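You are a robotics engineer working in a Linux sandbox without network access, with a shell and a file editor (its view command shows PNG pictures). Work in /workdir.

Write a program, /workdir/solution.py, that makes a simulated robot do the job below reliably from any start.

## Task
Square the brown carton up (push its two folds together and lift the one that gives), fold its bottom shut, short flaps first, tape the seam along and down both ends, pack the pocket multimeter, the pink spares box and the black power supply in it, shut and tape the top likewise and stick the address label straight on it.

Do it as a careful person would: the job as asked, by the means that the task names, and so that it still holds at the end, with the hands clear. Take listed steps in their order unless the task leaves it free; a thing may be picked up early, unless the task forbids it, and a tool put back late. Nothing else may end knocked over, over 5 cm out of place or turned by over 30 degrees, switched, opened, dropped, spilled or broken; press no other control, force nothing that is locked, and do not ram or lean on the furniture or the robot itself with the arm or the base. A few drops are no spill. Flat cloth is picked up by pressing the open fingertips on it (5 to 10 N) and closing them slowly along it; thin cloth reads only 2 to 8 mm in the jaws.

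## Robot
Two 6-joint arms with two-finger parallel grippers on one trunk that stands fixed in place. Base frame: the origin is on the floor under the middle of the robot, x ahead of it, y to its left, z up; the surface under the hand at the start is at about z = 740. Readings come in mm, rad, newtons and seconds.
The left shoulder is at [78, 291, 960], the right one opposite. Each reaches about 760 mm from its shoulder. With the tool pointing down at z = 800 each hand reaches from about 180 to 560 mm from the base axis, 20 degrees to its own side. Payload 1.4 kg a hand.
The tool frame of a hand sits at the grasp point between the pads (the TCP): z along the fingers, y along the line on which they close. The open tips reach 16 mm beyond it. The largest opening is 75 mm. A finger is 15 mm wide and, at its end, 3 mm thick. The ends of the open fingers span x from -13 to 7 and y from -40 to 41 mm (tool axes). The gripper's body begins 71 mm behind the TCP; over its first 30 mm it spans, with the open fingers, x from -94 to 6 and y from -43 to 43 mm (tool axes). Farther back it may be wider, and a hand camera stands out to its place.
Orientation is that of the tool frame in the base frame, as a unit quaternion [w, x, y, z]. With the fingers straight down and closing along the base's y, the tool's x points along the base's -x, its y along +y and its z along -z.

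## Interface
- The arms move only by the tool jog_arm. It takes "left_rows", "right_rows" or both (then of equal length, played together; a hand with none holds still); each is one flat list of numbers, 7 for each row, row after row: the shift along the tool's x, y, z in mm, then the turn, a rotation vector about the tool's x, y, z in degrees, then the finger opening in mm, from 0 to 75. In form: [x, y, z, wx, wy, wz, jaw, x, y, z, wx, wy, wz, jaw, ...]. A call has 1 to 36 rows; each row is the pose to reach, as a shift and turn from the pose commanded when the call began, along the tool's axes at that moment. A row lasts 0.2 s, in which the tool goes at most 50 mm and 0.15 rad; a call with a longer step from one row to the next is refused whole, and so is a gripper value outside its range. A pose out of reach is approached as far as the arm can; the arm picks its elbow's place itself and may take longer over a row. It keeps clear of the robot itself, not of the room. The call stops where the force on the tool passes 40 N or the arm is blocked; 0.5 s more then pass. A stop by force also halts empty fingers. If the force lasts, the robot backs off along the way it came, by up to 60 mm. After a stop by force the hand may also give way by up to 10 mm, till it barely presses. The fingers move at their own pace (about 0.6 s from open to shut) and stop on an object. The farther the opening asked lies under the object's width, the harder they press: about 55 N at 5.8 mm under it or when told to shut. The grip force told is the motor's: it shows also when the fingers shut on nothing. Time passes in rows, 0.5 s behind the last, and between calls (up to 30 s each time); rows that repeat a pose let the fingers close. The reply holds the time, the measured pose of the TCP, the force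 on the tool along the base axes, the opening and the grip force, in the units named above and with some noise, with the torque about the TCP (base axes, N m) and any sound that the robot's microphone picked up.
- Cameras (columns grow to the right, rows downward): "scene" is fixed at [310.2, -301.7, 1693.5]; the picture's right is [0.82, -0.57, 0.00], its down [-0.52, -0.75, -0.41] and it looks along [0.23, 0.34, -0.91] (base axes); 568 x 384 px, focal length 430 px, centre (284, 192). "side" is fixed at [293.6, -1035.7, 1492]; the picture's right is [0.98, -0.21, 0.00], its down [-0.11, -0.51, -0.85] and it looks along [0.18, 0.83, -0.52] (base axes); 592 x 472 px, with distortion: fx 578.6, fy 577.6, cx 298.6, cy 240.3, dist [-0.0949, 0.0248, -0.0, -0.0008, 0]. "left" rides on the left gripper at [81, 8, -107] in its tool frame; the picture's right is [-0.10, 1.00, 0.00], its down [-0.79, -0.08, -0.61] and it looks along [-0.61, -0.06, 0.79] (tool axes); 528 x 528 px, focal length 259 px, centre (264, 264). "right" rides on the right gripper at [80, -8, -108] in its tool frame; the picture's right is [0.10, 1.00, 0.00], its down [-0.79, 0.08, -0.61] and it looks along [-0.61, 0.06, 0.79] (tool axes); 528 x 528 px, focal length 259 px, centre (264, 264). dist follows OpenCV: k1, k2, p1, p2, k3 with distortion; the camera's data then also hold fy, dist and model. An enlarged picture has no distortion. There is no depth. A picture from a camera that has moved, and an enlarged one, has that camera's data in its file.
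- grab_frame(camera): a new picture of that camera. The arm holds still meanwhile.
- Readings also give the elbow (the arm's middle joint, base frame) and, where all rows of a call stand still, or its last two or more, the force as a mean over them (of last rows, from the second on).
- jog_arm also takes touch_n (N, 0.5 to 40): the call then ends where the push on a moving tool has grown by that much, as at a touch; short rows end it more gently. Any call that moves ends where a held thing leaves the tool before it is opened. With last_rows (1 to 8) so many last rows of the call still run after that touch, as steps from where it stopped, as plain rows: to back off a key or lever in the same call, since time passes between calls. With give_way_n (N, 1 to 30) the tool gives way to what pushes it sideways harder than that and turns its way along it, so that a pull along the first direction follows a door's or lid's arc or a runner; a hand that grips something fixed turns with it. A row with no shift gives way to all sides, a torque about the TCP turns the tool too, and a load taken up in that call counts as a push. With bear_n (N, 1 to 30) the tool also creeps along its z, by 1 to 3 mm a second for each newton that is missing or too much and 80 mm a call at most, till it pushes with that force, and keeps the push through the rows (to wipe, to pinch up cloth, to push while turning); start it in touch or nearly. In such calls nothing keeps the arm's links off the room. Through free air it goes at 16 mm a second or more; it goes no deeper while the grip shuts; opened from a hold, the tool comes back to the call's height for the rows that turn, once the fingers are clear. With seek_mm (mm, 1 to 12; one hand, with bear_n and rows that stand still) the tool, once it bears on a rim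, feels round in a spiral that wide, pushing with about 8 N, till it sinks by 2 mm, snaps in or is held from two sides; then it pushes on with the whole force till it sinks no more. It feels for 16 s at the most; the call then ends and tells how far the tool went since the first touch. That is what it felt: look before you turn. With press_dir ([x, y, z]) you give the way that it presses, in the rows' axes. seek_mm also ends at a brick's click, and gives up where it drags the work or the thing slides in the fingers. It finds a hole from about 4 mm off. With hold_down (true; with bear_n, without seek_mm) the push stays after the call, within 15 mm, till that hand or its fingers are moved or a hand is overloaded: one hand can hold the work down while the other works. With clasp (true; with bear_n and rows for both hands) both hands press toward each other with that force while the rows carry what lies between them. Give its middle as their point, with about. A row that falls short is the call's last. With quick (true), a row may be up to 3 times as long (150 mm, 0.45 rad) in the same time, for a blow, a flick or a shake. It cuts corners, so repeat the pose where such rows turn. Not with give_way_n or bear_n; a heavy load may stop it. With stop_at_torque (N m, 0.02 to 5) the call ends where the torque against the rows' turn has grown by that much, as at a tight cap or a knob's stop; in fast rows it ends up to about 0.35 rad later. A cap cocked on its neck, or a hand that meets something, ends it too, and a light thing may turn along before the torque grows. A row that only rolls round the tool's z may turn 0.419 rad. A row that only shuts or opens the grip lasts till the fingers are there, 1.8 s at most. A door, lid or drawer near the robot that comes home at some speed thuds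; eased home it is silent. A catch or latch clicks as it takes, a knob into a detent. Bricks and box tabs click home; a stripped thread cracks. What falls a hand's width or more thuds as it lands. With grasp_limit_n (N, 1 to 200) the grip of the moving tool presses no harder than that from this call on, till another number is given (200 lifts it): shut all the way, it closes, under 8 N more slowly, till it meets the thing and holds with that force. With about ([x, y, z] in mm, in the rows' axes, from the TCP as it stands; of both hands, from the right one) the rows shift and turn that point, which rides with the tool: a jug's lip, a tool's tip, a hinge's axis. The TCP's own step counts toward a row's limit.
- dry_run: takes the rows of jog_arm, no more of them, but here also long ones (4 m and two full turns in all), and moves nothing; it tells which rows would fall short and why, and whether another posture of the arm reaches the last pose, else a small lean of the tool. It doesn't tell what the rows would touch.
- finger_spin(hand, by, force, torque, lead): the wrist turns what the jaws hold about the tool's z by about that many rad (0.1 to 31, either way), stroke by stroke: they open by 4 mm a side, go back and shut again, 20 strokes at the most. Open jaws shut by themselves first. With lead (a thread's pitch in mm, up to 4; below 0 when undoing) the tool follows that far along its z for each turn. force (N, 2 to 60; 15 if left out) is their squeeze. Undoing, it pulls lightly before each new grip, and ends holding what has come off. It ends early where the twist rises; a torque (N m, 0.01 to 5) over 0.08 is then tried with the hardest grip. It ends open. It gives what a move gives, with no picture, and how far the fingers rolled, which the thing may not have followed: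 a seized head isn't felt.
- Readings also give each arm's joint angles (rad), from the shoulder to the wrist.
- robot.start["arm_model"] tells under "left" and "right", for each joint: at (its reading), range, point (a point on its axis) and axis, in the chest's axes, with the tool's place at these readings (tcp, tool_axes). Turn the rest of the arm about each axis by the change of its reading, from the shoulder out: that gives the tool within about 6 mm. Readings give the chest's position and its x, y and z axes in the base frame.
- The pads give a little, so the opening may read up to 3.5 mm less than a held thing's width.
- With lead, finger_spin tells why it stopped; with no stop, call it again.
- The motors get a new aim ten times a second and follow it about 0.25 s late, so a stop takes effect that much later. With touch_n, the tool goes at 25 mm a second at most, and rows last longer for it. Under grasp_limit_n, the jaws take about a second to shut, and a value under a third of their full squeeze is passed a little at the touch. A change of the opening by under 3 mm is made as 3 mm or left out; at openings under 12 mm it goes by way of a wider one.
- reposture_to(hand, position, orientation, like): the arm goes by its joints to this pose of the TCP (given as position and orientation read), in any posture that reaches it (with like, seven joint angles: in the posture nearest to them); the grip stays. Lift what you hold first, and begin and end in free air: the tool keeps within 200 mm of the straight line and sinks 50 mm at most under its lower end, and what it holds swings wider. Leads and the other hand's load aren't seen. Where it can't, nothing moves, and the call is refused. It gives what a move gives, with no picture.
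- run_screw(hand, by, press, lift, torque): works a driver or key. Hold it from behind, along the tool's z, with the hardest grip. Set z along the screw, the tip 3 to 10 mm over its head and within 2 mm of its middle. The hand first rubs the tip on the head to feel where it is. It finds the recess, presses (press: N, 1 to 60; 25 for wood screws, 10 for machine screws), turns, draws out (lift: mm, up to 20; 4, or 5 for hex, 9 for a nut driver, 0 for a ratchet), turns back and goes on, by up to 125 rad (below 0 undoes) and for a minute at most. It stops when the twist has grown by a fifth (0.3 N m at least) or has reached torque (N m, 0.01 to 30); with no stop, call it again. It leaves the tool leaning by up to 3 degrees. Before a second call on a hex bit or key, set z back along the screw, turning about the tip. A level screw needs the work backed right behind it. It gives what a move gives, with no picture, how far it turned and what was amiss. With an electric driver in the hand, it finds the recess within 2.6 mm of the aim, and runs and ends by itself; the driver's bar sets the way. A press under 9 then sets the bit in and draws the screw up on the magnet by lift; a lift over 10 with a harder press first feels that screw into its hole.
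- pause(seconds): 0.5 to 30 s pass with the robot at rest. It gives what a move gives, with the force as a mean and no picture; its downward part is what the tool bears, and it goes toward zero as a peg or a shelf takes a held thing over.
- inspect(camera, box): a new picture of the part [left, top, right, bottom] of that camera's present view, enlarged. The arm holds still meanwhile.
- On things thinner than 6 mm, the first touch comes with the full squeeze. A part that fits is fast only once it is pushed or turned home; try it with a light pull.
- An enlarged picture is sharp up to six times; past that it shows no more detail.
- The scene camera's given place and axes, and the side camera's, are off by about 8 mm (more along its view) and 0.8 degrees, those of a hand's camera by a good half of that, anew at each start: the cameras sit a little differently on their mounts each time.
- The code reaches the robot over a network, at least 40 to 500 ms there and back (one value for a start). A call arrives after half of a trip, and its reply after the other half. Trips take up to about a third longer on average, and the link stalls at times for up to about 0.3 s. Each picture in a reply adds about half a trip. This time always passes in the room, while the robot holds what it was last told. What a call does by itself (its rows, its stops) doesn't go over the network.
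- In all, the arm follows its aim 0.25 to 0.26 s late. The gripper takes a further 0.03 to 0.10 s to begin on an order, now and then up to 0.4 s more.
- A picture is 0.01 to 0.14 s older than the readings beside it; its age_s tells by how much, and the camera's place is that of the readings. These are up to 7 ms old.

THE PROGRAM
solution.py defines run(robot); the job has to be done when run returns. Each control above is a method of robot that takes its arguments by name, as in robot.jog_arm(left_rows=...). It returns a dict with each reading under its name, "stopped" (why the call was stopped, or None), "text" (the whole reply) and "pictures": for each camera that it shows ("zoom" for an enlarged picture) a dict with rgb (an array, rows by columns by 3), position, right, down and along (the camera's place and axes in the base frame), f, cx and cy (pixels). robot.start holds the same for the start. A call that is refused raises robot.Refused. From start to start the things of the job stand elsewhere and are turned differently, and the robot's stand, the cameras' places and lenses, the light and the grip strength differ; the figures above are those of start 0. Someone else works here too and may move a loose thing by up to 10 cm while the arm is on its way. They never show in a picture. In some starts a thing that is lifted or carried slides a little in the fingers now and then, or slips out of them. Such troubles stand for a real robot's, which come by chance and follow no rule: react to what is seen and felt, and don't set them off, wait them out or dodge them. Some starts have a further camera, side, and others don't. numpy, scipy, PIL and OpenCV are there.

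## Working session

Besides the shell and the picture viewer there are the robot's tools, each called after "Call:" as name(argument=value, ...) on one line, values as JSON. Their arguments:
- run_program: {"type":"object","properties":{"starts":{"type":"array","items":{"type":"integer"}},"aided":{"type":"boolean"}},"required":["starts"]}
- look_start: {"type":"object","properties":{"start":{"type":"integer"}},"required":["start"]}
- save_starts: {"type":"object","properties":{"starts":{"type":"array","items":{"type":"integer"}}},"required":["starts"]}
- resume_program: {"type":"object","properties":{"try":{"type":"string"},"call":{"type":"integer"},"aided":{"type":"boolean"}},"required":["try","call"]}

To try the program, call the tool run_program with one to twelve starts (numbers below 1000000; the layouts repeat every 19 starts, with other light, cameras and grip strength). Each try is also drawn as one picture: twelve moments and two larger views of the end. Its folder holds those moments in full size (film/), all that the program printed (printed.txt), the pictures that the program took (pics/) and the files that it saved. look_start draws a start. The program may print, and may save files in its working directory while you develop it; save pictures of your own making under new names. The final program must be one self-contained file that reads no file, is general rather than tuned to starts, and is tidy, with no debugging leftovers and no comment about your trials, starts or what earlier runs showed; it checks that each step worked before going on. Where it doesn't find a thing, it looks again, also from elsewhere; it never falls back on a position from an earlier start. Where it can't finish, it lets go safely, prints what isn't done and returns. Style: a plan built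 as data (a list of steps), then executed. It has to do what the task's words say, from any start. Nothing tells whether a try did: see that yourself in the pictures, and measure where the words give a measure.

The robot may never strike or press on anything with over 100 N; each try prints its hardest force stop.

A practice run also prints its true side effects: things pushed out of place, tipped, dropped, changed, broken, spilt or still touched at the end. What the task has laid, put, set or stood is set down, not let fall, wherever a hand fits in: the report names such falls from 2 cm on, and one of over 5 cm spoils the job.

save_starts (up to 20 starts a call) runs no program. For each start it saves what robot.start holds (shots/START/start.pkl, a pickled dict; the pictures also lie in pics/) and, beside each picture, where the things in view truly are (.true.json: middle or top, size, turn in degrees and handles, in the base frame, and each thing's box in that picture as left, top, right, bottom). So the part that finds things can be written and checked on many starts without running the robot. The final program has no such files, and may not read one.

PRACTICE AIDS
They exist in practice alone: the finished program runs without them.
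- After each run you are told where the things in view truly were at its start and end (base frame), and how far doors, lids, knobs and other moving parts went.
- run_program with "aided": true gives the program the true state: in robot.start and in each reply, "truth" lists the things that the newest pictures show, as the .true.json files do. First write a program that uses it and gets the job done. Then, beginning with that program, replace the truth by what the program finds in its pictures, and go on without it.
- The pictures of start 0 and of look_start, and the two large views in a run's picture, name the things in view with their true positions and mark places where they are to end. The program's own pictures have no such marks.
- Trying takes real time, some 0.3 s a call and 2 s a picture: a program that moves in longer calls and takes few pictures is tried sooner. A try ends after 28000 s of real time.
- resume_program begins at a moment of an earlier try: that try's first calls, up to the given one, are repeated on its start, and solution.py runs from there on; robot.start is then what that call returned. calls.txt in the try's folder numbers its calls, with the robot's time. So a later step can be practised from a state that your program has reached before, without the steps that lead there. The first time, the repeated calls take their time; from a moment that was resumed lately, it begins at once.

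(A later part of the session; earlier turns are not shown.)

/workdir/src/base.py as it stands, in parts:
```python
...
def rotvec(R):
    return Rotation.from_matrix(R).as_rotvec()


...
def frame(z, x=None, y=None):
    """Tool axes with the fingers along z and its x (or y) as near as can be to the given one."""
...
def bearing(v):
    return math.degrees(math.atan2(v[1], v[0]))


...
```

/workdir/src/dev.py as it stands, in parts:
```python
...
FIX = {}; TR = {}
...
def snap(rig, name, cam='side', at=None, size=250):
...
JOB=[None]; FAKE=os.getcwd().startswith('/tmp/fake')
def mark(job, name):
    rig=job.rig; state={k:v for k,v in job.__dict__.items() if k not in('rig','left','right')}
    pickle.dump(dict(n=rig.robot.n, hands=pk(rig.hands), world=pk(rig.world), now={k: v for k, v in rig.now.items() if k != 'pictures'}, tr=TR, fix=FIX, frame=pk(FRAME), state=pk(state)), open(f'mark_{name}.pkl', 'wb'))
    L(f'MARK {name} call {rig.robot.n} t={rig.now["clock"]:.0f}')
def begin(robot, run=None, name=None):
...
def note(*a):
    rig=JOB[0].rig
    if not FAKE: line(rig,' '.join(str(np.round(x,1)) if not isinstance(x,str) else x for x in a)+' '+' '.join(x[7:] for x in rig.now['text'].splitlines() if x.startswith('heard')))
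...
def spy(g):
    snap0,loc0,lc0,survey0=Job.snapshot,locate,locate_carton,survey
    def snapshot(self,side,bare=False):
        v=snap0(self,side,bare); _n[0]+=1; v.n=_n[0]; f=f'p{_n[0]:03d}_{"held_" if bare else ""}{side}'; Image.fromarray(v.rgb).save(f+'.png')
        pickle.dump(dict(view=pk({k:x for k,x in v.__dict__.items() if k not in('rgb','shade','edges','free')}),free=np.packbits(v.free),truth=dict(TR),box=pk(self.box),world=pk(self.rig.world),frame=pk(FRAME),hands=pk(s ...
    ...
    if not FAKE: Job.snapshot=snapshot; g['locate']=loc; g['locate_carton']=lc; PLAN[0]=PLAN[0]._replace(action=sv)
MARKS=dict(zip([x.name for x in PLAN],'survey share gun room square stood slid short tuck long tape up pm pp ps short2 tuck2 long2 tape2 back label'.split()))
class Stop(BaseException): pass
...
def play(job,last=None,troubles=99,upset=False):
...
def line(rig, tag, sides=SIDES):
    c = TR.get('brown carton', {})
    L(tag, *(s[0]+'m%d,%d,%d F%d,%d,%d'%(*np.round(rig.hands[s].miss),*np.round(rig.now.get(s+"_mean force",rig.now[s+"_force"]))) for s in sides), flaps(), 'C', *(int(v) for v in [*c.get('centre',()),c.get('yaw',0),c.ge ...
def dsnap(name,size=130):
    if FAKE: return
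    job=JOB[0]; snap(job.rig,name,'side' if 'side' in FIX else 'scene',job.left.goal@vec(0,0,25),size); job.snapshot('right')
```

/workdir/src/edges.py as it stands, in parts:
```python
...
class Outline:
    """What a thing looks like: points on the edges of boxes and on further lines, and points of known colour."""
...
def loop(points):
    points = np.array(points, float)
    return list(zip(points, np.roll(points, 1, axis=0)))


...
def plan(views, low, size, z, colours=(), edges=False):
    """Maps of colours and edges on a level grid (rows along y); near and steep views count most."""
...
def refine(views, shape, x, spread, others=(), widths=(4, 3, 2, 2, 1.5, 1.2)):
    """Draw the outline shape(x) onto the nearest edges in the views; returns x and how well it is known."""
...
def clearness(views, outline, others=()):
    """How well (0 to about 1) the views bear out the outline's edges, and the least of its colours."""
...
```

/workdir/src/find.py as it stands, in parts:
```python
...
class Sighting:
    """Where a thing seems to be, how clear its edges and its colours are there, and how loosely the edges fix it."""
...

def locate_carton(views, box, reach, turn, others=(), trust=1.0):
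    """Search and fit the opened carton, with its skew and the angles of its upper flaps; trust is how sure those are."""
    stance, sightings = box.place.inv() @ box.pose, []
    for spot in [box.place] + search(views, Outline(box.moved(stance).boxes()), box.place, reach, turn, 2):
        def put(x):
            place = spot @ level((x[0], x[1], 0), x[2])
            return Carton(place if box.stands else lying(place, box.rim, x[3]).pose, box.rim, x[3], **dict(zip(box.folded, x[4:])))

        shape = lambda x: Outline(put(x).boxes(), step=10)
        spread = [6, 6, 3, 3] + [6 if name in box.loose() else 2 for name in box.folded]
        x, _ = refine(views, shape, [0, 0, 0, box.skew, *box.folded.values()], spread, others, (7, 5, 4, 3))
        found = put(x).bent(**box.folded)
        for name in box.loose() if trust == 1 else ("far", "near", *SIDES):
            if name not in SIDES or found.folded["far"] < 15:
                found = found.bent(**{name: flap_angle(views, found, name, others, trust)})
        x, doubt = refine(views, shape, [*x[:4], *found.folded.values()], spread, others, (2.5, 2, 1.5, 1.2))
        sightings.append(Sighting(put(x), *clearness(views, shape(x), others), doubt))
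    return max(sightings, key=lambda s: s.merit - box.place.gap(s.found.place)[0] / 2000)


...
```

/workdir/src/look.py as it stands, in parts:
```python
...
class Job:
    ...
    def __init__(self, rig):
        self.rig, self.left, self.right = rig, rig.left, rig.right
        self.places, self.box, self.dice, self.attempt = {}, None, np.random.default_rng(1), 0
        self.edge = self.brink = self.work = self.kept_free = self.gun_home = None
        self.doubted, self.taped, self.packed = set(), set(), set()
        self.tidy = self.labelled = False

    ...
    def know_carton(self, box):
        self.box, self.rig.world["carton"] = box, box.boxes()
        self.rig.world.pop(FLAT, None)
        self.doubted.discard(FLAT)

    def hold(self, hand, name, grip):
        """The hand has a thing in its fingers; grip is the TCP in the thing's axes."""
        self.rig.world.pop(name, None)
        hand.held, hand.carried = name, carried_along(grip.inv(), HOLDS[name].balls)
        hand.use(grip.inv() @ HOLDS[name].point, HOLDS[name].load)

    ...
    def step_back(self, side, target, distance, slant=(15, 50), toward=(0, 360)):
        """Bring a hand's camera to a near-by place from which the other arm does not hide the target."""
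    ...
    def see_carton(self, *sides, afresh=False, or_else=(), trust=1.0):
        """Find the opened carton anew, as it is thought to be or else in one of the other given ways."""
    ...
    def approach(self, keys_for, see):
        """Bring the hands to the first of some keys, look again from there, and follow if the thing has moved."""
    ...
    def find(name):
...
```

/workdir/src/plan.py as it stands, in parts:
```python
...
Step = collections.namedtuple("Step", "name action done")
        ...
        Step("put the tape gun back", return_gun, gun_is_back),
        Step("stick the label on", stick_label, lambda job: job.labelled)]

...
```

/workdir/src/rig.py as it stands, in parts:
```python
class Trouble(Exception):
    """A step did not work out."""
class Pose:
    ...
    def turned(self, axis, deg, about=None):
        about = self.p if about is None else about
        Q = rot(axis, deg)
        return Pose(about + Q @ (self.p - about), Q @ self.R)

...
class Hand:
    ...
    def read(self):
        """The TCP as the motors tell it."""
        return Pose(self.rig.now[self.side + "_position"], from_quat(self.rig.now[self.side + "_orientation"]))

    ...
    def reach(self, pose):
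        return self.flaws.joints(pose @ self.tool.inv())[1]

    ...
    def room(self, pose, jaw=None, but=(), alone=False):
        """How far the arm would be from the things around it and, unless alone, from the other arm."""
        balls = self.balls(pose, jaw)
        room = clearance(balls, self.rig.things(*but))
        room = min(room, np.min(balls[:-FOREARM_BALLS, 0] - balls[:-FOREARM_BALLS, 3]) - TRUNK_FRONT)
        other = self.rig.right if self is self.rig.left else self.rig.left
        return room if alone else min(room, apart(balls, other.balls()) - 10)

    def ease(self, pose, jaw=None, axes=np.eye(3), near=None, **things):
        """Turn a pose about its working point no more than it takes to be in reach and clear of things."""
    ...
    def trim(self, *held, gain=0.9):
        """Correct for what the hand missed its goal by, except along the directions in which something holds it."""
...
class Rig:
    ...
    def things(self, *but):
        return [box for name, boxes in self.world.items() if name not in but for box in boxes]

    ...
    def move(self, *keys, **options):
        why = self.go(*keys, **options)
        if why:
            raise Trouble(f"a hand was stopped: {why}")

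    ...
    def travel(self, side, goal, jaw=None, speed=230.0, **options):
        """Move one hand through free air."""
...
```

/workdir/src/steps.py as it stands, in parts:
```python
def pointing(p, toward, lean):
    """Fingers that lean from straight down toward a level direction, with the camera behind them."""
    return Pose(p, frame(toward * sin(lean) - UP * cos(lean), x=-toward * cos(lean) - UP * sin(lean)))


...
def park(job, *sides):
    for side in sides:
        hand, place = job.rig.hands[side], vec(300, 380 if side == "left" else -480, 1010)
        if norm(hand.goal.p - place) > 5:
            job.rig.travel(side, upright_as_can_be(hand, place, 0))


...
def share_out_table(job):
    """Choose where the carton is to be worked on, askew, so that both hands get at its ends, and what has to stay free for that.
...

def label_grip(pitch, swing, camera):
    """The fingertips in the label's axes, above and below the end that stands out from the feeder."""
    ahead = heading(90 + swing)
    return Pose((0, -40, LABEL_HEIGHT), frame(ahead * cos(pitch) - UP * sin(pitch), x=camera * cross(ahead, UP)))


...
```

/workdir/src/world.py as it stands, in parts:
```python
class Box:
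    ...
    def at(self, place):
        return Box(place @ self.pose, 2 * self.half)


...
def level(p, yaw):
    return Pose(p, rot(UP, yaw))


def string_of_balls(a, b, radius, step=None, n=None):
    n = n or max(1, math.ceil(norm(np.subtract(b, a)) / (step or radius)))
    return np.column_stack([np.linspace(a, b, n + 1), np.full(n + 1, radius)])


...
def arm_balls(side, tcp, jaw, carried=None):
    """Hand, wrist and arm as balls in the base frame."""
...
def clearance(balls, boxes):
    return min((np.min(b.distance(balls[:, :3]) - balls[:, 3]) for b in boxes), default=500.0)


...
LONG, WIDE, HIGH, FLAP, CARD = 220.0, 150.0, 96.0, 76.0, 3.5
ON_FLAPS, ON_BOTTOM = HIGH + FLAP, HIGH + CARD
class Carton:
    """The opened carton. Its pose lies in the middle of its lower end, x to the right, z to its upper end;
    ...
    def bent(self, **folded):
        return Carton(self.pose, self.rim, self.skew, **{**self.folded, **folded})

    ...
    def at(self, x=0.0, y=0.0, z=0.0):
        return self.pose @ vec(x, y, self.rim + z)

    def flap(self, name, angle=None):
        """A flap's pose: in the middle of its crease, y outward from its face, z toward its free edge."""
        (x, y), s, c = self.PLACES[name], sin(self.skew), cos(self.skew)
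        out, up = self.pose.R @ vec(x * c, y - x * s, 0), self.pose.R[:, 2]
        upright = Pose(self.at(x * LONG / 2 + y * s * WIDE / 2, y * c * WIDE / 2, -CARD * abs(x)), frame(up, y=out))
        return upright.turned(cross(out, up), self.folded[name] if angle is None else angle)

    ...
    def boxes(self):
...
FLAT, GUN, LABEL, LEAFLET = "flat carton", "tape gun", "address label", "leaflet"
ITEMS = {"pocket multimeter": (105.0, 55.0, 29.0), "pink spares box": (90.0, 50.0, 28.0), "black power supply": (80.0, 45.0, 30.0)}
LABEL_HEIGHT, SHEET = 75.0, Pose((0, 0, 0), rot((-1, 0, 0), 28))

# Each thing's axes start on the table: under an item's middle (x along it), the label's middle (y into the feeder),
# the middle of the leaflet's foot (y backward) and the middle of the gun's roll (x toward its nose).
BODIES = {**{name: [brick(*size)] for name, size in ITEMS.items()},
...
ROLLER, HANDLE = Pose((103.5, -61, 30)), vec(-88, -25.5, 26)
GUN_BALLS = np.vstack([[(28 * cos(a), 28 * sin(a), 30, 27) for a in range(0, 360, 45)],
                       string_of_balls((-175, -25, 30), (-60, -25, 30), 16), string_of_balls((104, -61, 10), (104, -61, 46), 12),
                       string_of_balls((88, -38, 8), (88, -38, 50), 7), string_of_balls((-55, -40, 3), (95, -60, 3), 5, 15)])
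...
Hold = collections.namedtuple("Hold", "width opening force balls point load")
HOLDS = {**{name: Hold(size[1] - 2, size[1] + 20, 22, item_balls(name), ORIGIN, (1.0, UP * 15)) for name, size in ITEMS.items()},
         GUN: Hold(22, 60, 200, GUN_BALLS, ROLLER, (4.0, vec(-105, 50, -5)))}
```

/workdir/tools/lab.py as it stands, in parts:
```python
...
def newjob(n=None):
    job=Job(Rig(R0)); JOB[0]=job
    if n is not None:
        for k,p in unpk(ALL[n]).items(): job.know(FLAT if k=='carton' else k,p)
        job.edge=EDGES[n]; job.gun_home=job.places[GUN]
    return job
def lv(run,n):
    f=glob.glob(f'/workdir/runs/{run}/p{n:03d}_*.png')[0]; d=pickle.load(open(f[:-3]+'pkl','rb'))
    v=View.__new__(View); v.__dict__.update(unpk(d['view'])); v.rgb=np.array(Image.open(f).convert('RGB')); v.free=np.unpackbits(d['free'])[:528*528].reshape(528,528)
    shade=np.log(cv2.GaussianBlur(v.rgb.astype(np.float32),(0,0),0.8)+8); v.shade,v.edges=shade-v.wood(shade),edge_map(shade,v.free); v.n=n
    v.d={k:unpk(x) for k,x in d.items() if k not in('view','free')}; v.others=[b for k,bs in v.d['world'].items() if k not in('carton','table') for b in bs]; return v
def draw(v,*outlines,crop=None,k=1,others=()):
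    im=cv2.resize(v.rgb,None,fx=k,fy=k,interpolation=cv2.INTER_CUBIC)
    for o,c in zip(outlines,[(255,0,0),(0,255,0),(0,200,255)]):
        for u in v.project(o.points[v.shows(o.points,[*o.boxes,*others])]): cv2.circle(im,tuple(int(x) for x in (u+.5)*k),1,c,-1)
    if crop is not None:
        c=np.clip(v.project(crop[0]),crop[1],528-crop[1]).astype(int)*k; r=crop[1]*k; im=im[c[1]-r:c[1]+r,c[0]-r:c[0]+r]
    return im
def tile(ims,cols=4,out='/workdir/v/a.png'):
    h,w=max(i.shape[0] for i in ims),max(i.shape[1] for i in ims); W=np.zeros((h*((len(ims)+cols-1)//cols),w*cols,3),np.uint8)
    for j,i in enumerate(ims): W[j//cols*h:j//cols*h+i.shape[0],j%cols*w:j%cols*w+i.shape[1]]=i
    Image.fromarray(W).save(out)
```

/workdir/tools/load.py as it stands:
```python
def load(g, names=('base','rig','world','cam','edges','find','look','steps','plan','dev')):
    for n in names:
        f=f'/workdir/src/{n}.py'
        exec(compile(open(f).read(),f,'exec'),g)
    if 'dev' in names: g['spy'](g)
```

View /workdir/v/a.png

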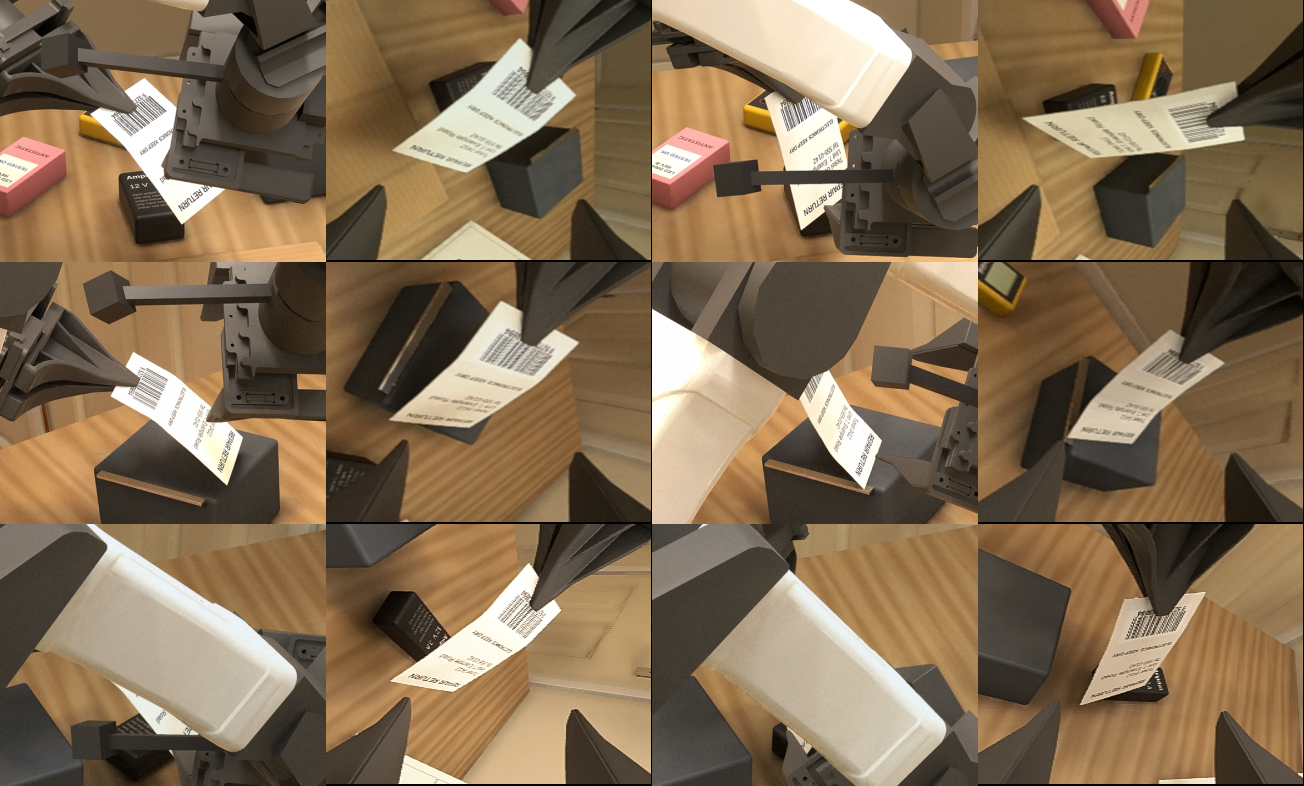

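```bash
cd /workdir; cat > /tmp/w/lab1.py <<'E'
exec(open('/workdir/tools/lab.py').read())
def strip(root,bends):
    """root: pose at the fingertips in label axes"""
    spine=[root@Pose((0,-17,0)),root]
    for b in bends: spine.append(spine[-1]@Pose((0,0,0),rot((-1,0,0),b))@Pose((0,97/len(bends),0)))
    rim=[p@vec(38,0,0) for p in spine]+[p@vec(-38,0,0) for p in spine[::-1]]
    return Outline(lines=loop(rim),step=5,white=[p@vec(x,-5,0) for p in spine[1:] for x in(-33,33)]),spine
ims=[]
for st,(pitch) in ((0,15),(5,15),(11,55)):
    for f in sorted(glob.glob(f'/workdir/runs/058_start{st}/s0*pitch*png')):
        v=lv(f'058_start{st}',int(f.split('/')[-1][1:4])+1); h=v.d['hands']['left']
        g=label_grip(0,0,-1); root=h.goal@Pose((0,0,0),g.R.T)
        sh=lambda x:strip(root@level((x[0],x[1],0),x[2])+root.R[:,2]*x[3],x[4:])
        best=[]
        for d in (0,10,20):
            x,dd=refine([v],lambda x:sh(x)[0],(0,0,0,0,d,0,0,0),(5,5,4,1.5,10,6,4,4),(),(10,7,4,3,2,1.5))
            best.append((clearness([v],sh(x)[0]),x,dd))
        c,x,dd=max(best,key=lambda b:b[0][0]); print(st,f[-14:],np.round(c,2)*100,x,dd,'end',root.inv()@sh(x)[1][-1].p)
        ims.append(draw(v,sh(x)[0],crop=(h.goal@vec(0,0,40),100),k=2))
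tile(ims,3)
E
python3 /tmp/w/lab1.py
```

```text
0 tch30_side.png [90. 48.] [-0.9 -1.7 -0.4  0.9  3.4  8.1  2.9  1.4] [1.  0.6 0.7 1.  1.9 2.9 2.4 2.7] end [ -0.3  93.1 -18.1]
0 tch70_side.png [89. 86.] [-0.5 -1.4 -1.7  2.7 -0.8  4.   1.4 -0.5] [1.2 0.9 0.9 0.7 1.5 2.4 2.1 2.3] end [ 2.3 95.4 -2. ]
5 tch30_side.png [89. 56.] [ 1.7  0.5 -0.3 -0.   5.   7.3  2.2  0.5] [1.  0.6 0.7 1.  1.7 2.6 2.3 2.6] end [  2.2  95.3 -19.5]
5 tch70_side.png [82. 81.] [ 1.3 -0.4 -1.3  1.  -1.8 -5.  -6.7 -3.8] [1.2 1.3 1.4 0.9 2.  3.  2.6 3.2] end [ 3.5 94.6 17.5]
11 tch30_side.png [84. 62.] [ 1.8 -1.5 -0.1 -0.4  4.   9.1  2.3  1. ] [1.8 1.2 0.9 1.  1.8 2.7 2.2 2.6] end [  1.9  93.  -20.8]
11 tch70_side.png [81. 89.] [ 1.   1.6 -0.8  0.3  0.1  3.5  1.3  0.2] [1.3 2.4 1.1 1.  1.9 2.8 2.5 3. ] end [ 2.3 98.4 -5.4]
```

View /workdir/v/a.png

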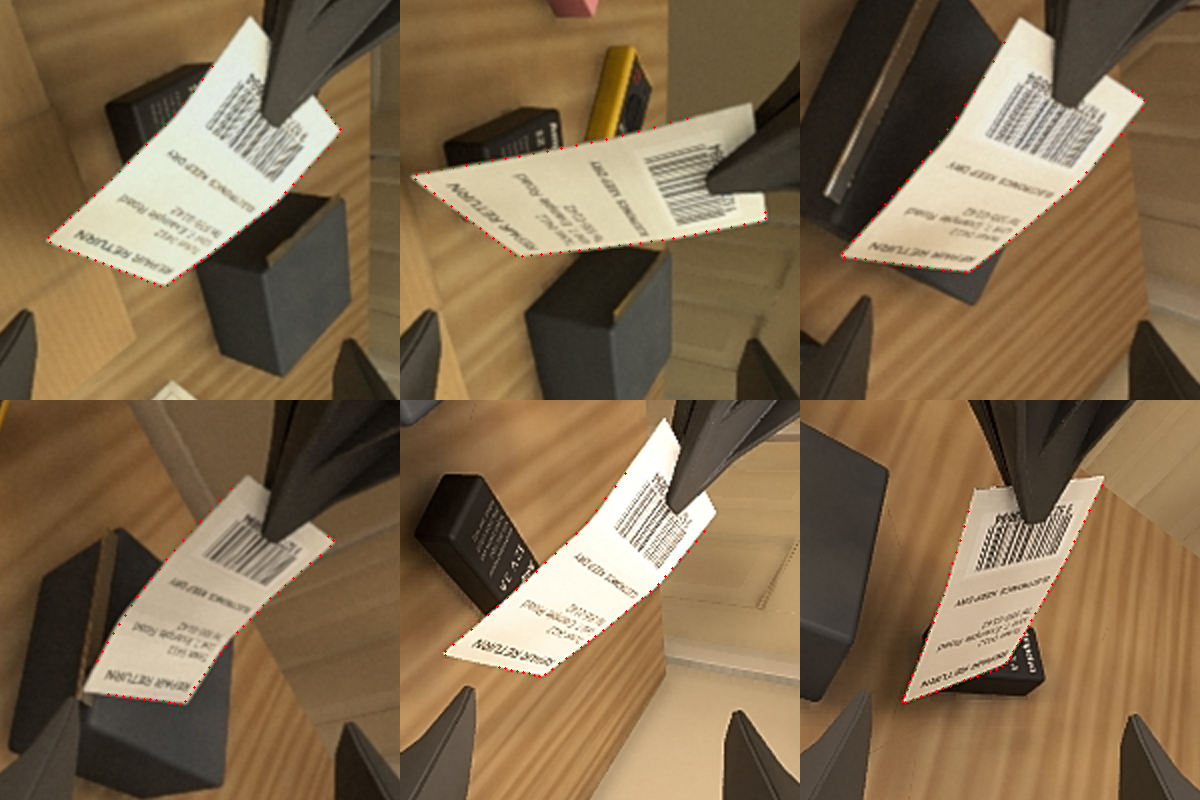

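```bash
cd /workdir; python3 - <<'E'
s=open('src/steps.py').read()
i=s.index('def label_grip(')
s=s[:i]+'''def label_grip(pitch, camera):
    """The fingertips in the label's axes, above and below the end that stands out from the feeder."""
    return (PINCH @ Pose((0, 0, 0), frame((0, 1, 0), x=(camera, 0, 0)))).turned((-1, 0, 0), pitch)


def take_label(job):
    rig, hand, ways = job.rig, job.left, []

    def keys():
        place = job.places[LABEL]
        for pitch, camera in itertools.product(range(15, 71, 5), (-1, 1)):
            tips, jaw = place @ label_grip(pitch, camera), 18 + pitch / 2
            shifts = (0, 18 - 18 * cos(pitch), 18 * sin(pitch)), (0, 10, 45), (0, 0, 120)
            poses = [tips @ Pose((0, 0, -45)), tips, *(tips + place.R @ shift for shift in shifts)]
            if all(hand.reach(p) > 0.17 and hand.room(p, jaw, but=(LABEL,), alone=True) > 8 for p in poses):
                ways.append(camera)
                return [{"left": p, "left_jaw": jaw * (k < 2)} for k, p in enumerate(poses)]
        raise Trouble("the label is out of reach")

    _, around, shut, *peeled = job.approach(keys, lambda _: job.see(LABEL, "right", afresh=True))
    job.doubted.add(LABEL)
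    rig.move(around, speed=40, rest=0)
    rig.move(shut, speed=20, rest=5, grasp_limit_n=20)
    note("pinched", hand.width)
    park(job, "right")
    rig.move(*peeled, speed=40)
    rig.world["feeder"] = rig.world[LABEL][:1]
    job.hold(hand, LABEL, label_grip(0, ways[-1]) @ TIP.inv())
    job.doubted.discard(LABEL)


def label_place(box):
    """Where the label belongs: along the seam, on the far flap."""
    return Pose(box.at(0, 31, CARD), frame(UP, y=box.u)) @ Pose((0, 0, -LABEL_HEIGHT)) @ PINCH


def rubbing(job, along, gap, force=0, jaw=0):
    """A key for the right hand's fingertips on the label's middle line."""
    box, want = job.box, pointing(label_place(job.box) @ vec(0, along, gap), -job.box.u, 20)
    pose = job.right.ease(want, jaw, axes=np.eye(3)[1:2] if jaw else np.eye(3), carton=box.boxes())
    return {"right": pose, "right_jaw": jaw, "right_push": -UP * force}


def lay_label(job):
    """Set the label's free end down first and lay the rest after it; the right hand holds it while the left slips out."""
    rig, hand = job.rig, job.left

    def key(slope, height=0, pitch=LPITCH):
        place, free = label_place(job.box), 57 - PINCH.p[1] - slope / 40
        return {"left": (place + place.R @ vec(0, 57 - PINCH.p[1] - free * cos(slope), free * sin(slope) + height)).turned(job.box.t, pitch)}

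    def see(_):
        job.step_back("right", hand.goal @ vec(0, 50, -30), 260, (15, 45))
        job.see_label_held()
        return job.see_carton("right")

    job.approach(lambda: [key(42, 30)], see)
    rig.travel("right", rubbing(job, 90, 60)["right"], 0)
    rig.move(key(42, 12), speed=50)
    hand.trim()
    rig.move(key(42), key(30), key(20), key(10), key(2.5), speed=30)
    note("laid")
    dsnap("laid")
    rig.move(rubbing(job, 85, 15), {**rubbing(job, 85, -2), "speed": 30}, rubbing(job, 85, 0, 6), speed=80)
    rig.move(rubbing(job, 35, 0, 6), speed=30)
    note("pressed")
    dsnap("pressed")
    hand.held = hand.carried = None
    job.labelled = 1
    rig.move({"left": hand.goal + UP * 7, "left_jaw": 14, "rows": 4}, {"left": hand.goal + UP * 7 + hand.goal.R @ vec(0, -15, 0)}, speed=20)
    note("open")
    dsnap("open")
    rig.move({"left": hand.goal @ Pose((0, -50, 0))}, speed=30)
    note("away")
    dsnap("away")
    hand.use(TIP)
    rig.move(rubbing(job, -13, 0, 6), rubbing(job, -13, 0), rubbing(job, -13, 30), speed=30)


def rub_label(job):
    """Rub the label down, along its middle and its edges, and see that it lies flat and straight."""
    rig = job.rig
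    park(job, "left")
    for jaw in (0, 56):
        job.approach(lambda: [rubbing(job, 93, 70, 0, jaw)], job.see_carton)
        rig.move(rubbing(job, 93, 15, 0, jaw), {**rubbing(job, 93, -2, 0, jaw), "speed": 30}, speed=80)
        rig.move(*[rubbing(job, along, 0, 6 + jaw / 14, jaw) for along in (93, 40, -13)], speed=35)
        note("rubbed")
        rig.move(rubbing(job, -13, 0, 0, jaw), rubbing(job, -13, 40, 0, jaw), speed=60)
    for side in SIDES:
        job.step_back(side, job.box.at(), 270, (30, 50))
    job.see_carton(*SIDES)
    place = label_place(job.box)
    sighting, bends = locate_label([job.snapshot(side) for side in SIDES], place, 0)
    note("label", sighting.edges * 100, (place.inv() @ sighting.found).p, np.degrees(rotvec(place.R.T @ sighting.found.R)), bends)
    if not sighting.sure or max(np.abs(bends)) > 6 or max(np.divide(place.gap(sighting.found), (15, 6))) > 1:
        raise Trouble("the label does not lie flat and straight")
    job.labelled = 2


LPITCH = 25
'''
open('src/steps.py','w').write(s)

s=open('src/world.py').read()
s=s.replace('''LABEL_HEIGHT, SHEET = 75.0, Pose((0, 0, 0), rot((-1, 0, 0), 28))
''','''LABEL_HEIGHT, SHEET = 75.0, Pose((0, 0, 0), rot((-1, 0, 0), 28))
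PINCH = Pose((0, -40, LABEL_HEIGHT))
LABEL_BALLS = np.vstack([string_of_balls(PINCH @ (x, 0, 0), PINCH @ (x, 85, -14), 18) for x in (-22, 22)])
''')
s=s.replace('''         GUN: Hold(22, 60, 200, GUN_BALLS, ROLLER, (4.0, vec(-105, 50, -5)))}''','''         GUN: Hold(22, 60, 200, GUN_BALLS, ROLLER, (4.0, vec(-105, 50, -5))), LABEL: Hold(0, 14, 20, LABEL_BALLS, PINCH, None)}''')
open('src/world.py','w').write(s)

s=open('src/find.py').read()
s=s.replace('''def locate_carton(''','''def locate_label(views, pinch, droop):
    """Fit the label as a strip that bends along its length: the pose of its pinched end, and its bends."""
    end = lambda x: pinch @ level(x[:3], x[3])

    def shape(x):
        spine = [end(x).turned(-end(x).R[:, 0], x[4]) @ Pose((0, -57 - PINCH.p[1], 0))]
        for bend in (*x[5:], 0):
            spine.append(spine[-1] @ Pose((0, 38, 0), rot((-1, 0, 0), bend)))
        rim = [p @ vec(38, 0, 0) for p in spine] + [p @ vec(-38, 0, 0) for p in spine[::-1]]
        return Outline(lines=loop(rim), step=5, white=[p @ vec(side, y, 0) for p in spine[:-1] for side in (-34, 34) for y in (10, 28)])

    fits = []
    for across, along, yaw in itertools.product((0, -10, 10), (0, -8, 8), (0, -12, 12)):
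        x, doubt = refine(views, shape, (across, along, 0, yaw, 0, droop, droop / 4), (5, 5, 1.5, 4, 3, 6, 5), (), (9, 6, 4, 3, 2, 1.5))
        fits.append((Sighting(end(x), *clearness(views, shape(x)), doubt / 3), x[4:]))
        if fits[-1][0].edges > 0.7:
            break
    return max(fits, key=lambda fit: fit[0].edges)


def locate_carton(''')
open('src/find.py','w').write(s)

s=open('src/look.py').read()
s=s.replace('''    def snapshot(self''','''    def see_label_held(self):
        """Find, with the right hand's camera, how the label hangs in the left hand's fingers."""
        hand = self.left
        sighting, bends = locate_label([self.snapshot("right", bare=True)], hand.pose, 12)
        note("hangs", sighting.edges * 100, (hand.pose.inv() @ sighting.found).p, np.degrees(rotvec(hand.pose.R.T @ sighting.found.R))[2], bends)
        if not sighting.sure:
            raise Trouble("the label is not to be seen in the fingers")
        hand.use(hand.tool @ hand.pose.inv() @ sighting.found)

    def snapshot(self''')
s=s.replace("self.tidy = self.labelled = False","self.tidy, self.labelled = False, 0")
open('src/look.py','w').write(s)

s=open('src/plan.py').read()
s=s.replace('''        Step("stick the label on", stick_label, lambda job: job.labelled)]''','''        Step("take the label", take_label, lambda job: job.labelled or job.left.held == LABEL),
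        Step("lay the label on", lay_label, lambda job: job.labelled),
        Step("rub the label down", rub_label, lambda job: job.labelled > 1)]''')
open('src/plan.py','w').write(s)
s=open('src/dev.py').read()
s=s.replace("back label'","back got laid label'")
s=s[:s.index('def dsnap')]+'''def dsnap(name,size=110):
    if FAKE: return
    job=JOB[0]; snap(job.rig,name,'side' if 'side' in FIX else 'scene',label_place(job.box)@vec(0,20,10),size)
'''
open('src/dev.py','w').write(s)
E
cat > /tmp/w/lab1.py <<'E'
exec(open('/workdir/tools/lab.py').read())
for st,(pitch) in ((0,15),(5,15),(11,55)):
    for f in sorted(glob.glob(f'/workdir/runs/058_start{st}/s0*pitch*png')):
        v=lv(f'058_start{st}',int(f.split('/')[-1][1:4])+1); h=v.d['hands']['left']
        root=h.goal@Pose((0,0,0),label_grip(0,-1).R.T)
        for off in (ORIGIN,level((8,-6,0),15)):
            t=time.time(); s,b=locate_label([v],root@off,10); print(st,f'{s.edges:.2f} {s.colours:.2f} {s.doubt:.1f}',(root.inv()@s.found).p,np.degrees(rotvec(root.R.T@s.found.R))[2].round(1),b,f'{time.time()-t:.1f}s')
for n in range(19):
    job=newjob(n); P=job.places[LABEL]; job.know_carton(Carton(level((430,-165,TABLE),-58),ON_BOTTOM).bent(near=90,far=90,left=90,right=90)); hand=job.left
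    for k in (*ITEMS,): del job.rig.world[k]
    for pitch, camera in itertools.product(range(15, 71, 5), (-1, 1)):
        place=P; tips, jaw = place @ label_grip(pitch, camera), 18 + pitch / 2
        shifts = (0, 18 - 18 * cos(pitch), 18 * sin(pitch)), (0, 10, 45), (0, 0, 120)
        poses = [tips @ Pose((0, 0, -45)), tips, *(tips + place.R @ shift for shift in shifts)]
        if all(hand.reach(p) > 0.17 and hand.room(p, jaw, but=(LABEL,), alone=True) > 8 for p in poses): print(n,pitch,camera,end=' | '); break
    else: print(n,'none',end=' | ')
E
python3 /tmp/w/lab1.py
```

```text
0 0.89 0.50 0.3 [-0.4 -1.4  0.8] -0.3 [-0.3 12.7  4.1] 0.0s
0 0.90 0.49 0.3 [ 0.7 -1.1  1.4] 0.8 [-0.2 13.4  4.1] 0.0s
0 0.89 0.88 0.4 [-0.4 -1.1  2.8] -1.4 [-1.6  5.3  1. ] 0.0s
0 0.73 0.80 0.6 [  1.2 -10.5   2.9] 1.9 [-2.3  7.   3. ] 0.0s
5 0.87 0.58 0.3 [ 2.3  0.3 -0.3] -0.4 [ 0.1 13.   2.2] 0.0s
5 0.87 0.58 0.3 [3.1 0.5 0.4] 0.6 [ 1.  12.9  1.7] 0.0s
5 0.63 0.83 0.6 [1.5 4.2 0.9] 8.4 [ 2.6 -0.9 -5.8] 0.4s
5 0.56 0.78 0.5 [-0.7  1.2  0.1] 2.7 [ 0.1 -1.1  2.6] 0.4s
11 0.82 0.64 0.6 [ 2.8 -1.5 -0.5] 0.2 [ 0.4 13.3  2.8] 0.0s
11 0.82 0.65 0.6 [ 5.6 -1.8  0.8] 1.6 [ 0.3 14.2  2.1] 0.0s
11 0.79 0.90 0.8 [1.3 1.6 0.4] -0.7 [-1.2  5.4  1.1] 0.0s
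11 0.81 0.90 0.8 [3.1 1.1 1.5] 1.1 [-0.5  5.9  0.2] 0.0s
0 15 -1 | 1 20 -1 | 2 15 -1 | 3 45 -1 | 4 none | 5 none | 6 20 -1 | 7 15 -1 | 8 20 -1 | 9 20 -1 | 10 20 1 | 11 55 -1 | 12 15 -1 | 13 15 -1 | 14 20 -1 | 15 15 -1 | 16 40 -1 | 17 none | 18 15 -1 | 
```

```bash
cd /workdir; python3 - <<'E'
s=open('src/steps.py').read()
i=s.index('def label_grip('); j=s.index('def rubbing(')
s=s[:i]+'''def label_grip(swing, camera):
    """The fingertips in the label's axes, above and below the end that stands out from the feeder."""
    return PINCH @ level((0, 0, 0), swing) @ Pose((0, 0, 0), frame((0, 1, 0), x=(camera, 0, 0)))


def label_place(box):
    """Where the label's pinched end belongs: it lies along the seam, on the far flap."""
    return Pose(box.at(PINCH.p[1], 31, CARD), frame(UP, y=box.u))


def laying(box, slope, pitch):
    """The label's pinched end, pitched down, while its free end is at its place; the line between them has this slope."""
    return (label_place(box) + box.u * (97 - 95.5 * cos(slope)) + UP * 95.5 * sin(slope)).turned(box.t, pitch)


def laying_pitch(job, tool):
    """The least pitch at which the left hand can lay the label that it holds at this point, or None."""
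    hand = job.left
    for pitch in range(25, 51, 5):
        poses = [laying(job.box, slope, pitch) @ tool.inv() @ hand.tool + UP * 25 * (slope > 40) for slope in (pitch / 5 + 4, 60)]
        if all(hand.reach(p) > 0.17 and clearance(arm_balls("left", p @ hand.tool.inv(), 0), job.rig.things()) > 6 for p in poses):
            return pitch


def take_label(job):
    rig, hand, tools = job.rig, job.left, []

    def keys():
        place, ways = job.places[LABEL], itertools.product(range(15, 71, 5), range(-45, 31, 15), (-1, 1))
        for pitch, swing, camera in sorted(ways, key=lambda way: way[0] + abs(way[1]) / 2):
            tips, jaw = place @ label_grip(swing, camera).turned((-1, 0, 0), pitch), 18 + pitch / 2
            shifts = (0, 18 - 18 * cos(pitch), 18 * sin(pitch)), (0, 10, 45), (0, 0, 120)
            poses = [tips @ Pose((0, 0, -45)), tips, *(tips + place.R @ shift for shift in shifts)]
            tools.append(TIP @ label_grip(swing, camera).inv() @ PINCH)
            if all(hand.reach(p) > 0.17 and hand.room(p, jaw, but=(LABEL,), alone=True) > 8 for p in poses) and laying_pitch(job, tools[-1]):
                note("way", pitch, swing, camera, laying_pitch(job, tools[-1]))
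                return [{"left": p, "left_jaw": jaw * (k < 2)} for k, p in enumerate(poses)]
        raise Trouble("the label is out of reach")

    _, around, shut, *peeled = job.approach(keys, lambda _: job.see(LABEL, "right", afresh=True))
    job.doubted.add(LABEL)
    rig.move(around, speed=40, rest=0)
    rig.move(shut, speed=20, rest=5, grasp_limit_n=HOLDS[LABEL].force)
    note("pinched", hand.width)
    park(job, "right")
    rig.move(*peeled, speed=40)
    rig.world["feeder"] = rig.world[LABEL][:1]
    job.hold(hand, LABEL, PINCH @ tools[-1].inv())
    job.doubted.discard(LABEL)


'''+s[j:]
i=s.index('    def key(slope, height=0'); j=s.index('    note("laid")')
s=s[:i]+'''    def keys():
        pitch = laying_pitch(job, hand.tool) or 40
        way = [laying(job.box, slope, pitch) for slope in np.linspace(pitch + 18, pitch / 5, 6)]
        return [{"left": pose} for pose in (way[0] + UP * 30, *way)]

    def see(_):
        job.step_back("right", hand.goal @ vec(0, 50, -30), 260, (15, 45))
        job.see_label_held()
        return job.see_carton("right")

    _, above, *down = job.approach(keys, see)
    rig.travel("right", rubbing(job, 85, 50)["right"], 0)
    rig.move(above, speed=50)
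    hand.trim()
    rig.move(*down, speed=30)
'''+s[j:]
s=s.replace("\n\n\nLPITCH = 25\n","\n")
open('src/steps.py','w').write(s)
s=open('src/find.py').read()
s=s.replace('''        x, doubt = refine(views, shape, (across, along, 0, yaw, 0, droop, droop / 4), (5, 5, 1.5, 4, 3, 6, 5), (), (9, 6, 4, 3, 2, 1.5))
''','''        x = (across, along, 0, yaw, 0, droop, droop / 4)
        for widths in ((9, 6, 4), (4, 3), (2, 1.5)):
            x, doubt = refine(views, shape, x, (5, 5, 1, 4, 2, 6, 5), (), widths)
''').replace("edges > 0.7:\n            break","edges > 0.78:\n            break")
open('src/find.py','w').write(s)
E
cat > solution.py <<'E'
import sys; sys.path.insert(0,'/workdir/tools')
from load import load; load(globals())
def run(robot):
    job=begin(robot); play(job,'survey',1)
    flat=job.places[FLAT]; box=Carton(level((*(flat@vec(130,-25,0))[:2],752.5-ON_BOTTOM-CARD),bearing(flat.R[:,0])+25),ON_BOTTOM).bent(left=90,right=90,near=90,far=90)
    job.know_carton(box); Job.see_carton=lambda *a,**k:0
    try:
        for f,n in ((take_label,'got'),(lay_label,'laid'),(rub_label,'label')): f(job); mark(job,n)
    except Trouble as e: L('TROUBLE',e)
E
python3 - <<'E'
exec(open('/workdir/tools/lab.py').read())
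note=lambda *a:print(*a,end=' | ')
class X(Exception): pass
def ap(keys,see): keys(); raise X
for mode in (0,1):
  for n in range(19):
    job=newjob(n); share_out_table(job); flat=job.places[FLAT]; print(n,end=' ')
    if mode: job.know_carton(Carton(level((*(flat@vec(130,-25,0))[:2],752.5-ON_BOTTOM-CARD),bearing(flat.R[:,0])+25),ON_BOTTOM).bent(left=90,right=90,near=90,far=90))
    else:
        job.know_carton(Carton(job.work[ON_BOTTOM],ON_BOTTOM).bent(near=90,far=90,left=90,right=90))
        for k in (*ITEMS,): del job.rig.world[k]
    job.approach=ap
    try: take_label(job)
    except X: pass
    except Trouble as e: print('none',end=' | ')
  print()
E
```

```text
0 way 15 0 -1 25 | 1 way 20 0 -1 25 | 2 way 15 0 -1 25 | 3 way 45 0 -1 25 | 4 way 25 -30 -1 25 | 5 way 40 -30 -1 25 | 6 way 20 0 -1 25 | 7 way 15 0 -1 25 | 8 way 20 0 -1 25 | 9 way 20 0 -1 25 | 10 way 20 0 1 25 | 11 way 55 0 -1 25 | 12 way 15 0 -1 25 | 13 way 15 0 -1 25 | 14 way 20 0 -1 25 | 15 way 15 0 -1 25 | 16 way 15 -30 -1 25 | 17 way 15 -30 -1 25 | 18 way 15 0 -1 25 | 
0 way 15 0 -1 25 | 1 way 20 0 -1 50 | 2 way 15 0 -1 25 | 3 way 45 0 -1 35 | 4 way 20 -15 -1 35 | 5 none | 6 way 20 0 -1 30 | 7 way 15 0 -1 25 | 8 way 20 0 1 25 | 9 way 25 -15 -1 25 | 10 way 20 0 1 25 | 11 way 55 -15 -1 50 | 12 none | 13 way 15 0 -1 25 | 14 way 20 15 1 25 | 15 none | 16 way 15 -15 -1 25 | 17 none | 18 way 15 0 -1 25 | 
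```

Call:
run_program(starts=[0,9], aided=true)

```text
start 0: the program ran to its end; ended at 289 s after 102 calls; force stops 0; side effects: none; picture: runs/059_start0/film.png
truly, at the start (base frame, mm): pocket multimeter middle [516.0, 271.0, 754.0], turned -132.0 degrees; brown carton inside top [474.0, -66.0, 818.0], turned -89.0 degrees; pink spares box middle [389.0, 198.0, 754.0], turned 136.0 degrees; black power supply middle [501.0, 120.0, 755.0], turned 1.0 degrees; address label middle [629.0, 182.0, 815.0], turned -87.0 degrees; brown carton front bottom flap middle [430.0, -67.0, 742.0], turned to 0.0 degrees (shut 90.0, open 0.0); brown carton left bottom flap middle [433.0, -32.0, 748.0], turned to 0.0 degrees (shut 90.0, open 0.0); brown carton back bottom flap middle [432.0, -217.0, 751.0], turned to 0.0 degrees (shut 90.0, open 0.0); brown carton right bottom flap middle [436.0, -252.0, 744.0], turned to -0.0 degrees (shut 90.0, open 0.0); brown carton left wall middle [516.0, -31.0, 748.0], turned to 2.0 degrees (shut 90.0, open 0.0); brown carton back wall middle [518.0, -216.0, 751.0], turned to 178.0 degrees (shut 90.0, open 0.0); brown carton right wall middle [519.0, -251.0, 744.0], turned to 2.0 degrees (shut 90.0, open 0.0); brown carton left top flap middle [598.0, -29.0, 748.0], turned to 0.0 degrees (shut 90.0, open 0.0); brown carton front top flap middle [602.0, -65.0, 742.0], turned to 0.0 degrees (shut 90.0, open 0.0); brown carton back top flap middle [605.0, -214.0, 751.0], turned to 0.0 degrees (shut 90.0, open 0.0); brown carton right top flap middle [601.0, -250.0, 744.0], turned to -0.0 degrees (shut 90.0, open 0.0)
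truly, at the end (base frame, mm): pocket multimeter middle [520.0, 275.0, 754.0], turned -133.0 degrees; brown carton inside top [353.0, 123.0, 819.0], turned -84.0 degrees; pink spares box middle [363.0, 260.0, 754.0], turned 96.0 degrees; black power supply middle [434.0, 283.0, 755.0], turned -1.0 degrees; address label middle [414.0, 10.0, 754.0], turned -148.0 degrees; brown carton right wall middle [415.0, -56.0, 744.0], turned to 2.0 degrees (shut 90.0, open 0.0); brown carton right bottom flap middle [333.0, -65.0, 744.0], turned to 0.0 degrees (shut 90.0, open 0.0); brown carton back wall middle [411.0, -21.0, 751.0], turned to 178.0 degrees (shut 90.0, open 0.0); brown carton back bottom flap middle [326.0, -31.0, 751.0], turned to 0.0 degrees (shut 90.0, open 0.0); brown carton right top flap middle [497.0, -47.0, 744.0], turned to -0.0 degrees (shut 90.0, open 0.0); brown carton back top flap middle [497.0, -12.0, 751.0], turned to 0.4 degrees (shut 90.0, open 0.0); brown carton front bottom flap middle [309.0, 118.0, 742.0], turned to -0.0 degrees (shut 90.0, open 0.0); blue tape gun middle [510.0, -564.0, 769.0], turned 23.0 degrees; brown carton front top flap middle [481.0, 137.0, 742.0], turned to 0.2 degrees (shut 90.0, open 0.0); brown carton left wall middle [391.0, 163.0, 748.0], turned to 2.0 degrees (shut 90.0, open 0.0); brown carton left bottom flap middle [309.0, 154.0, 748.0], turned to 0.0 degrees (shut 90.0, open 0.0)
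truly, parts that move: brown carton front bottom flap turns from 90 (shut) to 0 (open) degrees: 0 at the start, 0 to 0 on the way, -0 at the end; brown carton left bottom flap turns from 90 (shut) to 0 (open) degrees: 0 at the start, 0 to 0 on the way, 0 at the end; brown carton back bottom flap turns from 90 (shut) to 0 (open) degrees: 0 at the start, 0 to 0 on the way, 0 at the end; brown carton right bottom flap turns from 90 (shut) to 0 (open) degrees: -0 at the start, -0 to -0 on the way, 0 at the end; brown carton left wall turns from 90 (shut) to 0 (open) degrees: 2 at the start, 2 to 2 on the way, 2 at the end; brown carton back wall turns from 90 (shut) to 0 (open) degrees: 178 at the start, 178 to 178 on the way, 178 at the end; brown carton right wall turns from 90 (shut) to 0 (open) degrees: 2 at the start, 2 to 2 on the way, 2 at the end; brown carton left top flap turns from 90 (shut) to 0 (open) degrees: 0 at the start, 0 to 0 on the way, 0 at the end

start 9: the program ran to its end; ended at 265 s after 95 calls; force stops 0; side effects: ship carton back top is still touched; picture: runs/059_start9/film.png
truly, at the start (base frame, mm): brown carton middle [349.0, -237.0, 742.0], turned -84.0 degrees; pocket multimeter middle [390.0, 99.0, 754.0], turned 103.0 degrees; brown carton inside top [307.0, -241.0, 818.0], turned -84.0 degrees; pink spares box middle [222.0, -18.0, 754.0], turned 26.0 degrees; black power supply middle [363.0, -24.0, 755.0], turned 116.0 degrees; address label middle [498.0, 63.0, 815.0], turned -88.0 degrees; brown carton left wall middle [346.0, -202.0, 748.0], turned to 2.0 degrees (shut 90.0, open 0.0); brown carton left bottom flap middle [263.0, -210.0, 748.0], turned to 0.0 degrees (shut 90.0, open 0.0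); brown carton front bottom flap middle [263.0, -245.0, 742.0], turned to 0.0 degrees (shut 90.0, open 0.0); brown carton left top flap middle [428.0, -194.0, 748.0], turned to 0.0 degrees (shut 90.0, open 0.0); brown carton front top flap middle [435.0, -228.0, 742.0], turned to 0.0 degrees (shut 90.0, open 0.0); brown carton back wall middle [364.0, -386.0, 751.0], turned to 178.0 degrees (shut 90.0, open 0.0); brown carton back bottom flap middle [278.0, -394.0, 751.0], turned to 0.0 degrees (shut 90.0, open 0.0); brown carton back top flap middle [450.0, -377.0, 751.0], turned to 0.0 degrees (shut 90.0, open 0.0); brown carton right wall middle [367.0, -421.0, 744.0], turned to 2.0 degrees (shut 90.0, open 0.0); brown carton right bottom flap middle [285.0, -429.0, 744.0], turned to -0.0 degrees (shut 90.0, open 0.0)
truly, at the end (base frame, mm): brown carton middle [341.0, -130.0, 746.0], turned -112.0 degrees; pocket multimeter middle [390.0, 99.0, 754.0], turned 103.0 degrees; brown carton inside top [301.0, -117.0, 823.0], turned -112.0 degrees; pink spares box middle [202.0, -3.0, 754.0], turned 30.0 degrees; black power supply middle [373.0, 17.0, 755.0], turned 81.0 degrees; address label middle [302.0, -242.0, 753.0], turned -178.0 degrees; brown carton right top flap middle [346.0, -333.0, 742.0], turned to 0.1 degrees (shut 90.0, open 0.0); brown carton back top flap middle [363.0, -302.0, 749.0], turned to 0.4 degrees (shut 90.0, open 0.0); brown carton right wall middle [270.0, -301.0, 742.0], turned to 2.0 degrees (shut 90.0, open 0.0); brown carton back wall middle [284.0, -269.0, 750.0], turned to 178.0 degrees (shut 90.0, open 0.0); brown carton front top flap middle [421.0, -163.0, 746.0], turned to 0.0 degrees (shut 90.0, open 0.0); brown carton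 right bottom flap middle [194.0, -269.0, 742.0], turned to 0.1 degrees (shut 90.0, open 0.0); brown carton back bottom flap middle [204.0, -236.0, 750.0], turned to 0.0 degrees (shut 90.0, open 0.0); blue tape gun middle [358.0, -610.0, 769.0], turned 31.0 degrees; brown carton left top flap middle [431.0, -129.0, 753.0], turned to 0.0 degrees (shut 90.0, open 0.0); brown carton left wall middle [354.0, -98.0, 753.0], turned to 2.0 degrees (shut 90.0, open 0.0)
truly, parts that move: brown carton left wall turns from 90 (shut) to 0 (open) degrees: 2 at the start, 2 to 2 on the way, 2 at the end; brown carton left bottom flap turns from 90 (shut) to 0 (open) degrees: 0 at the start, 0 to 0 on the way, -0 at the end; brown carton front bottom flap turns from 90 (shut) to 0 (open) degrees: 0 at the start, 0 to 0 on the way, -0 at the end; brown carton left top flap turns from 90 (shut) to 0 (open) degrees: 0 at the start, 0 to 0 on the way, 0 at the end; brown carton front top flap turns from 90 (shut) to 0 (open) degrees: 0 at the start, 0 to 0 on the way, 0 at the end; brown carton back wall turns from 90 (shut) to 0 (open) degrees: 178 at the start, 178 to 178 on the way, 178 at the end; brown carton back bottom flap turns from 90 (shut) to 0 (open) degrees: 0 at the start, 0 to 0 on the way, 0 at the end; brown carton back top flap turns from 90 (shut) to 0 (open) degrees: 0 at the start, 0 to 0.4 on the way, 0.4 at the end
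```

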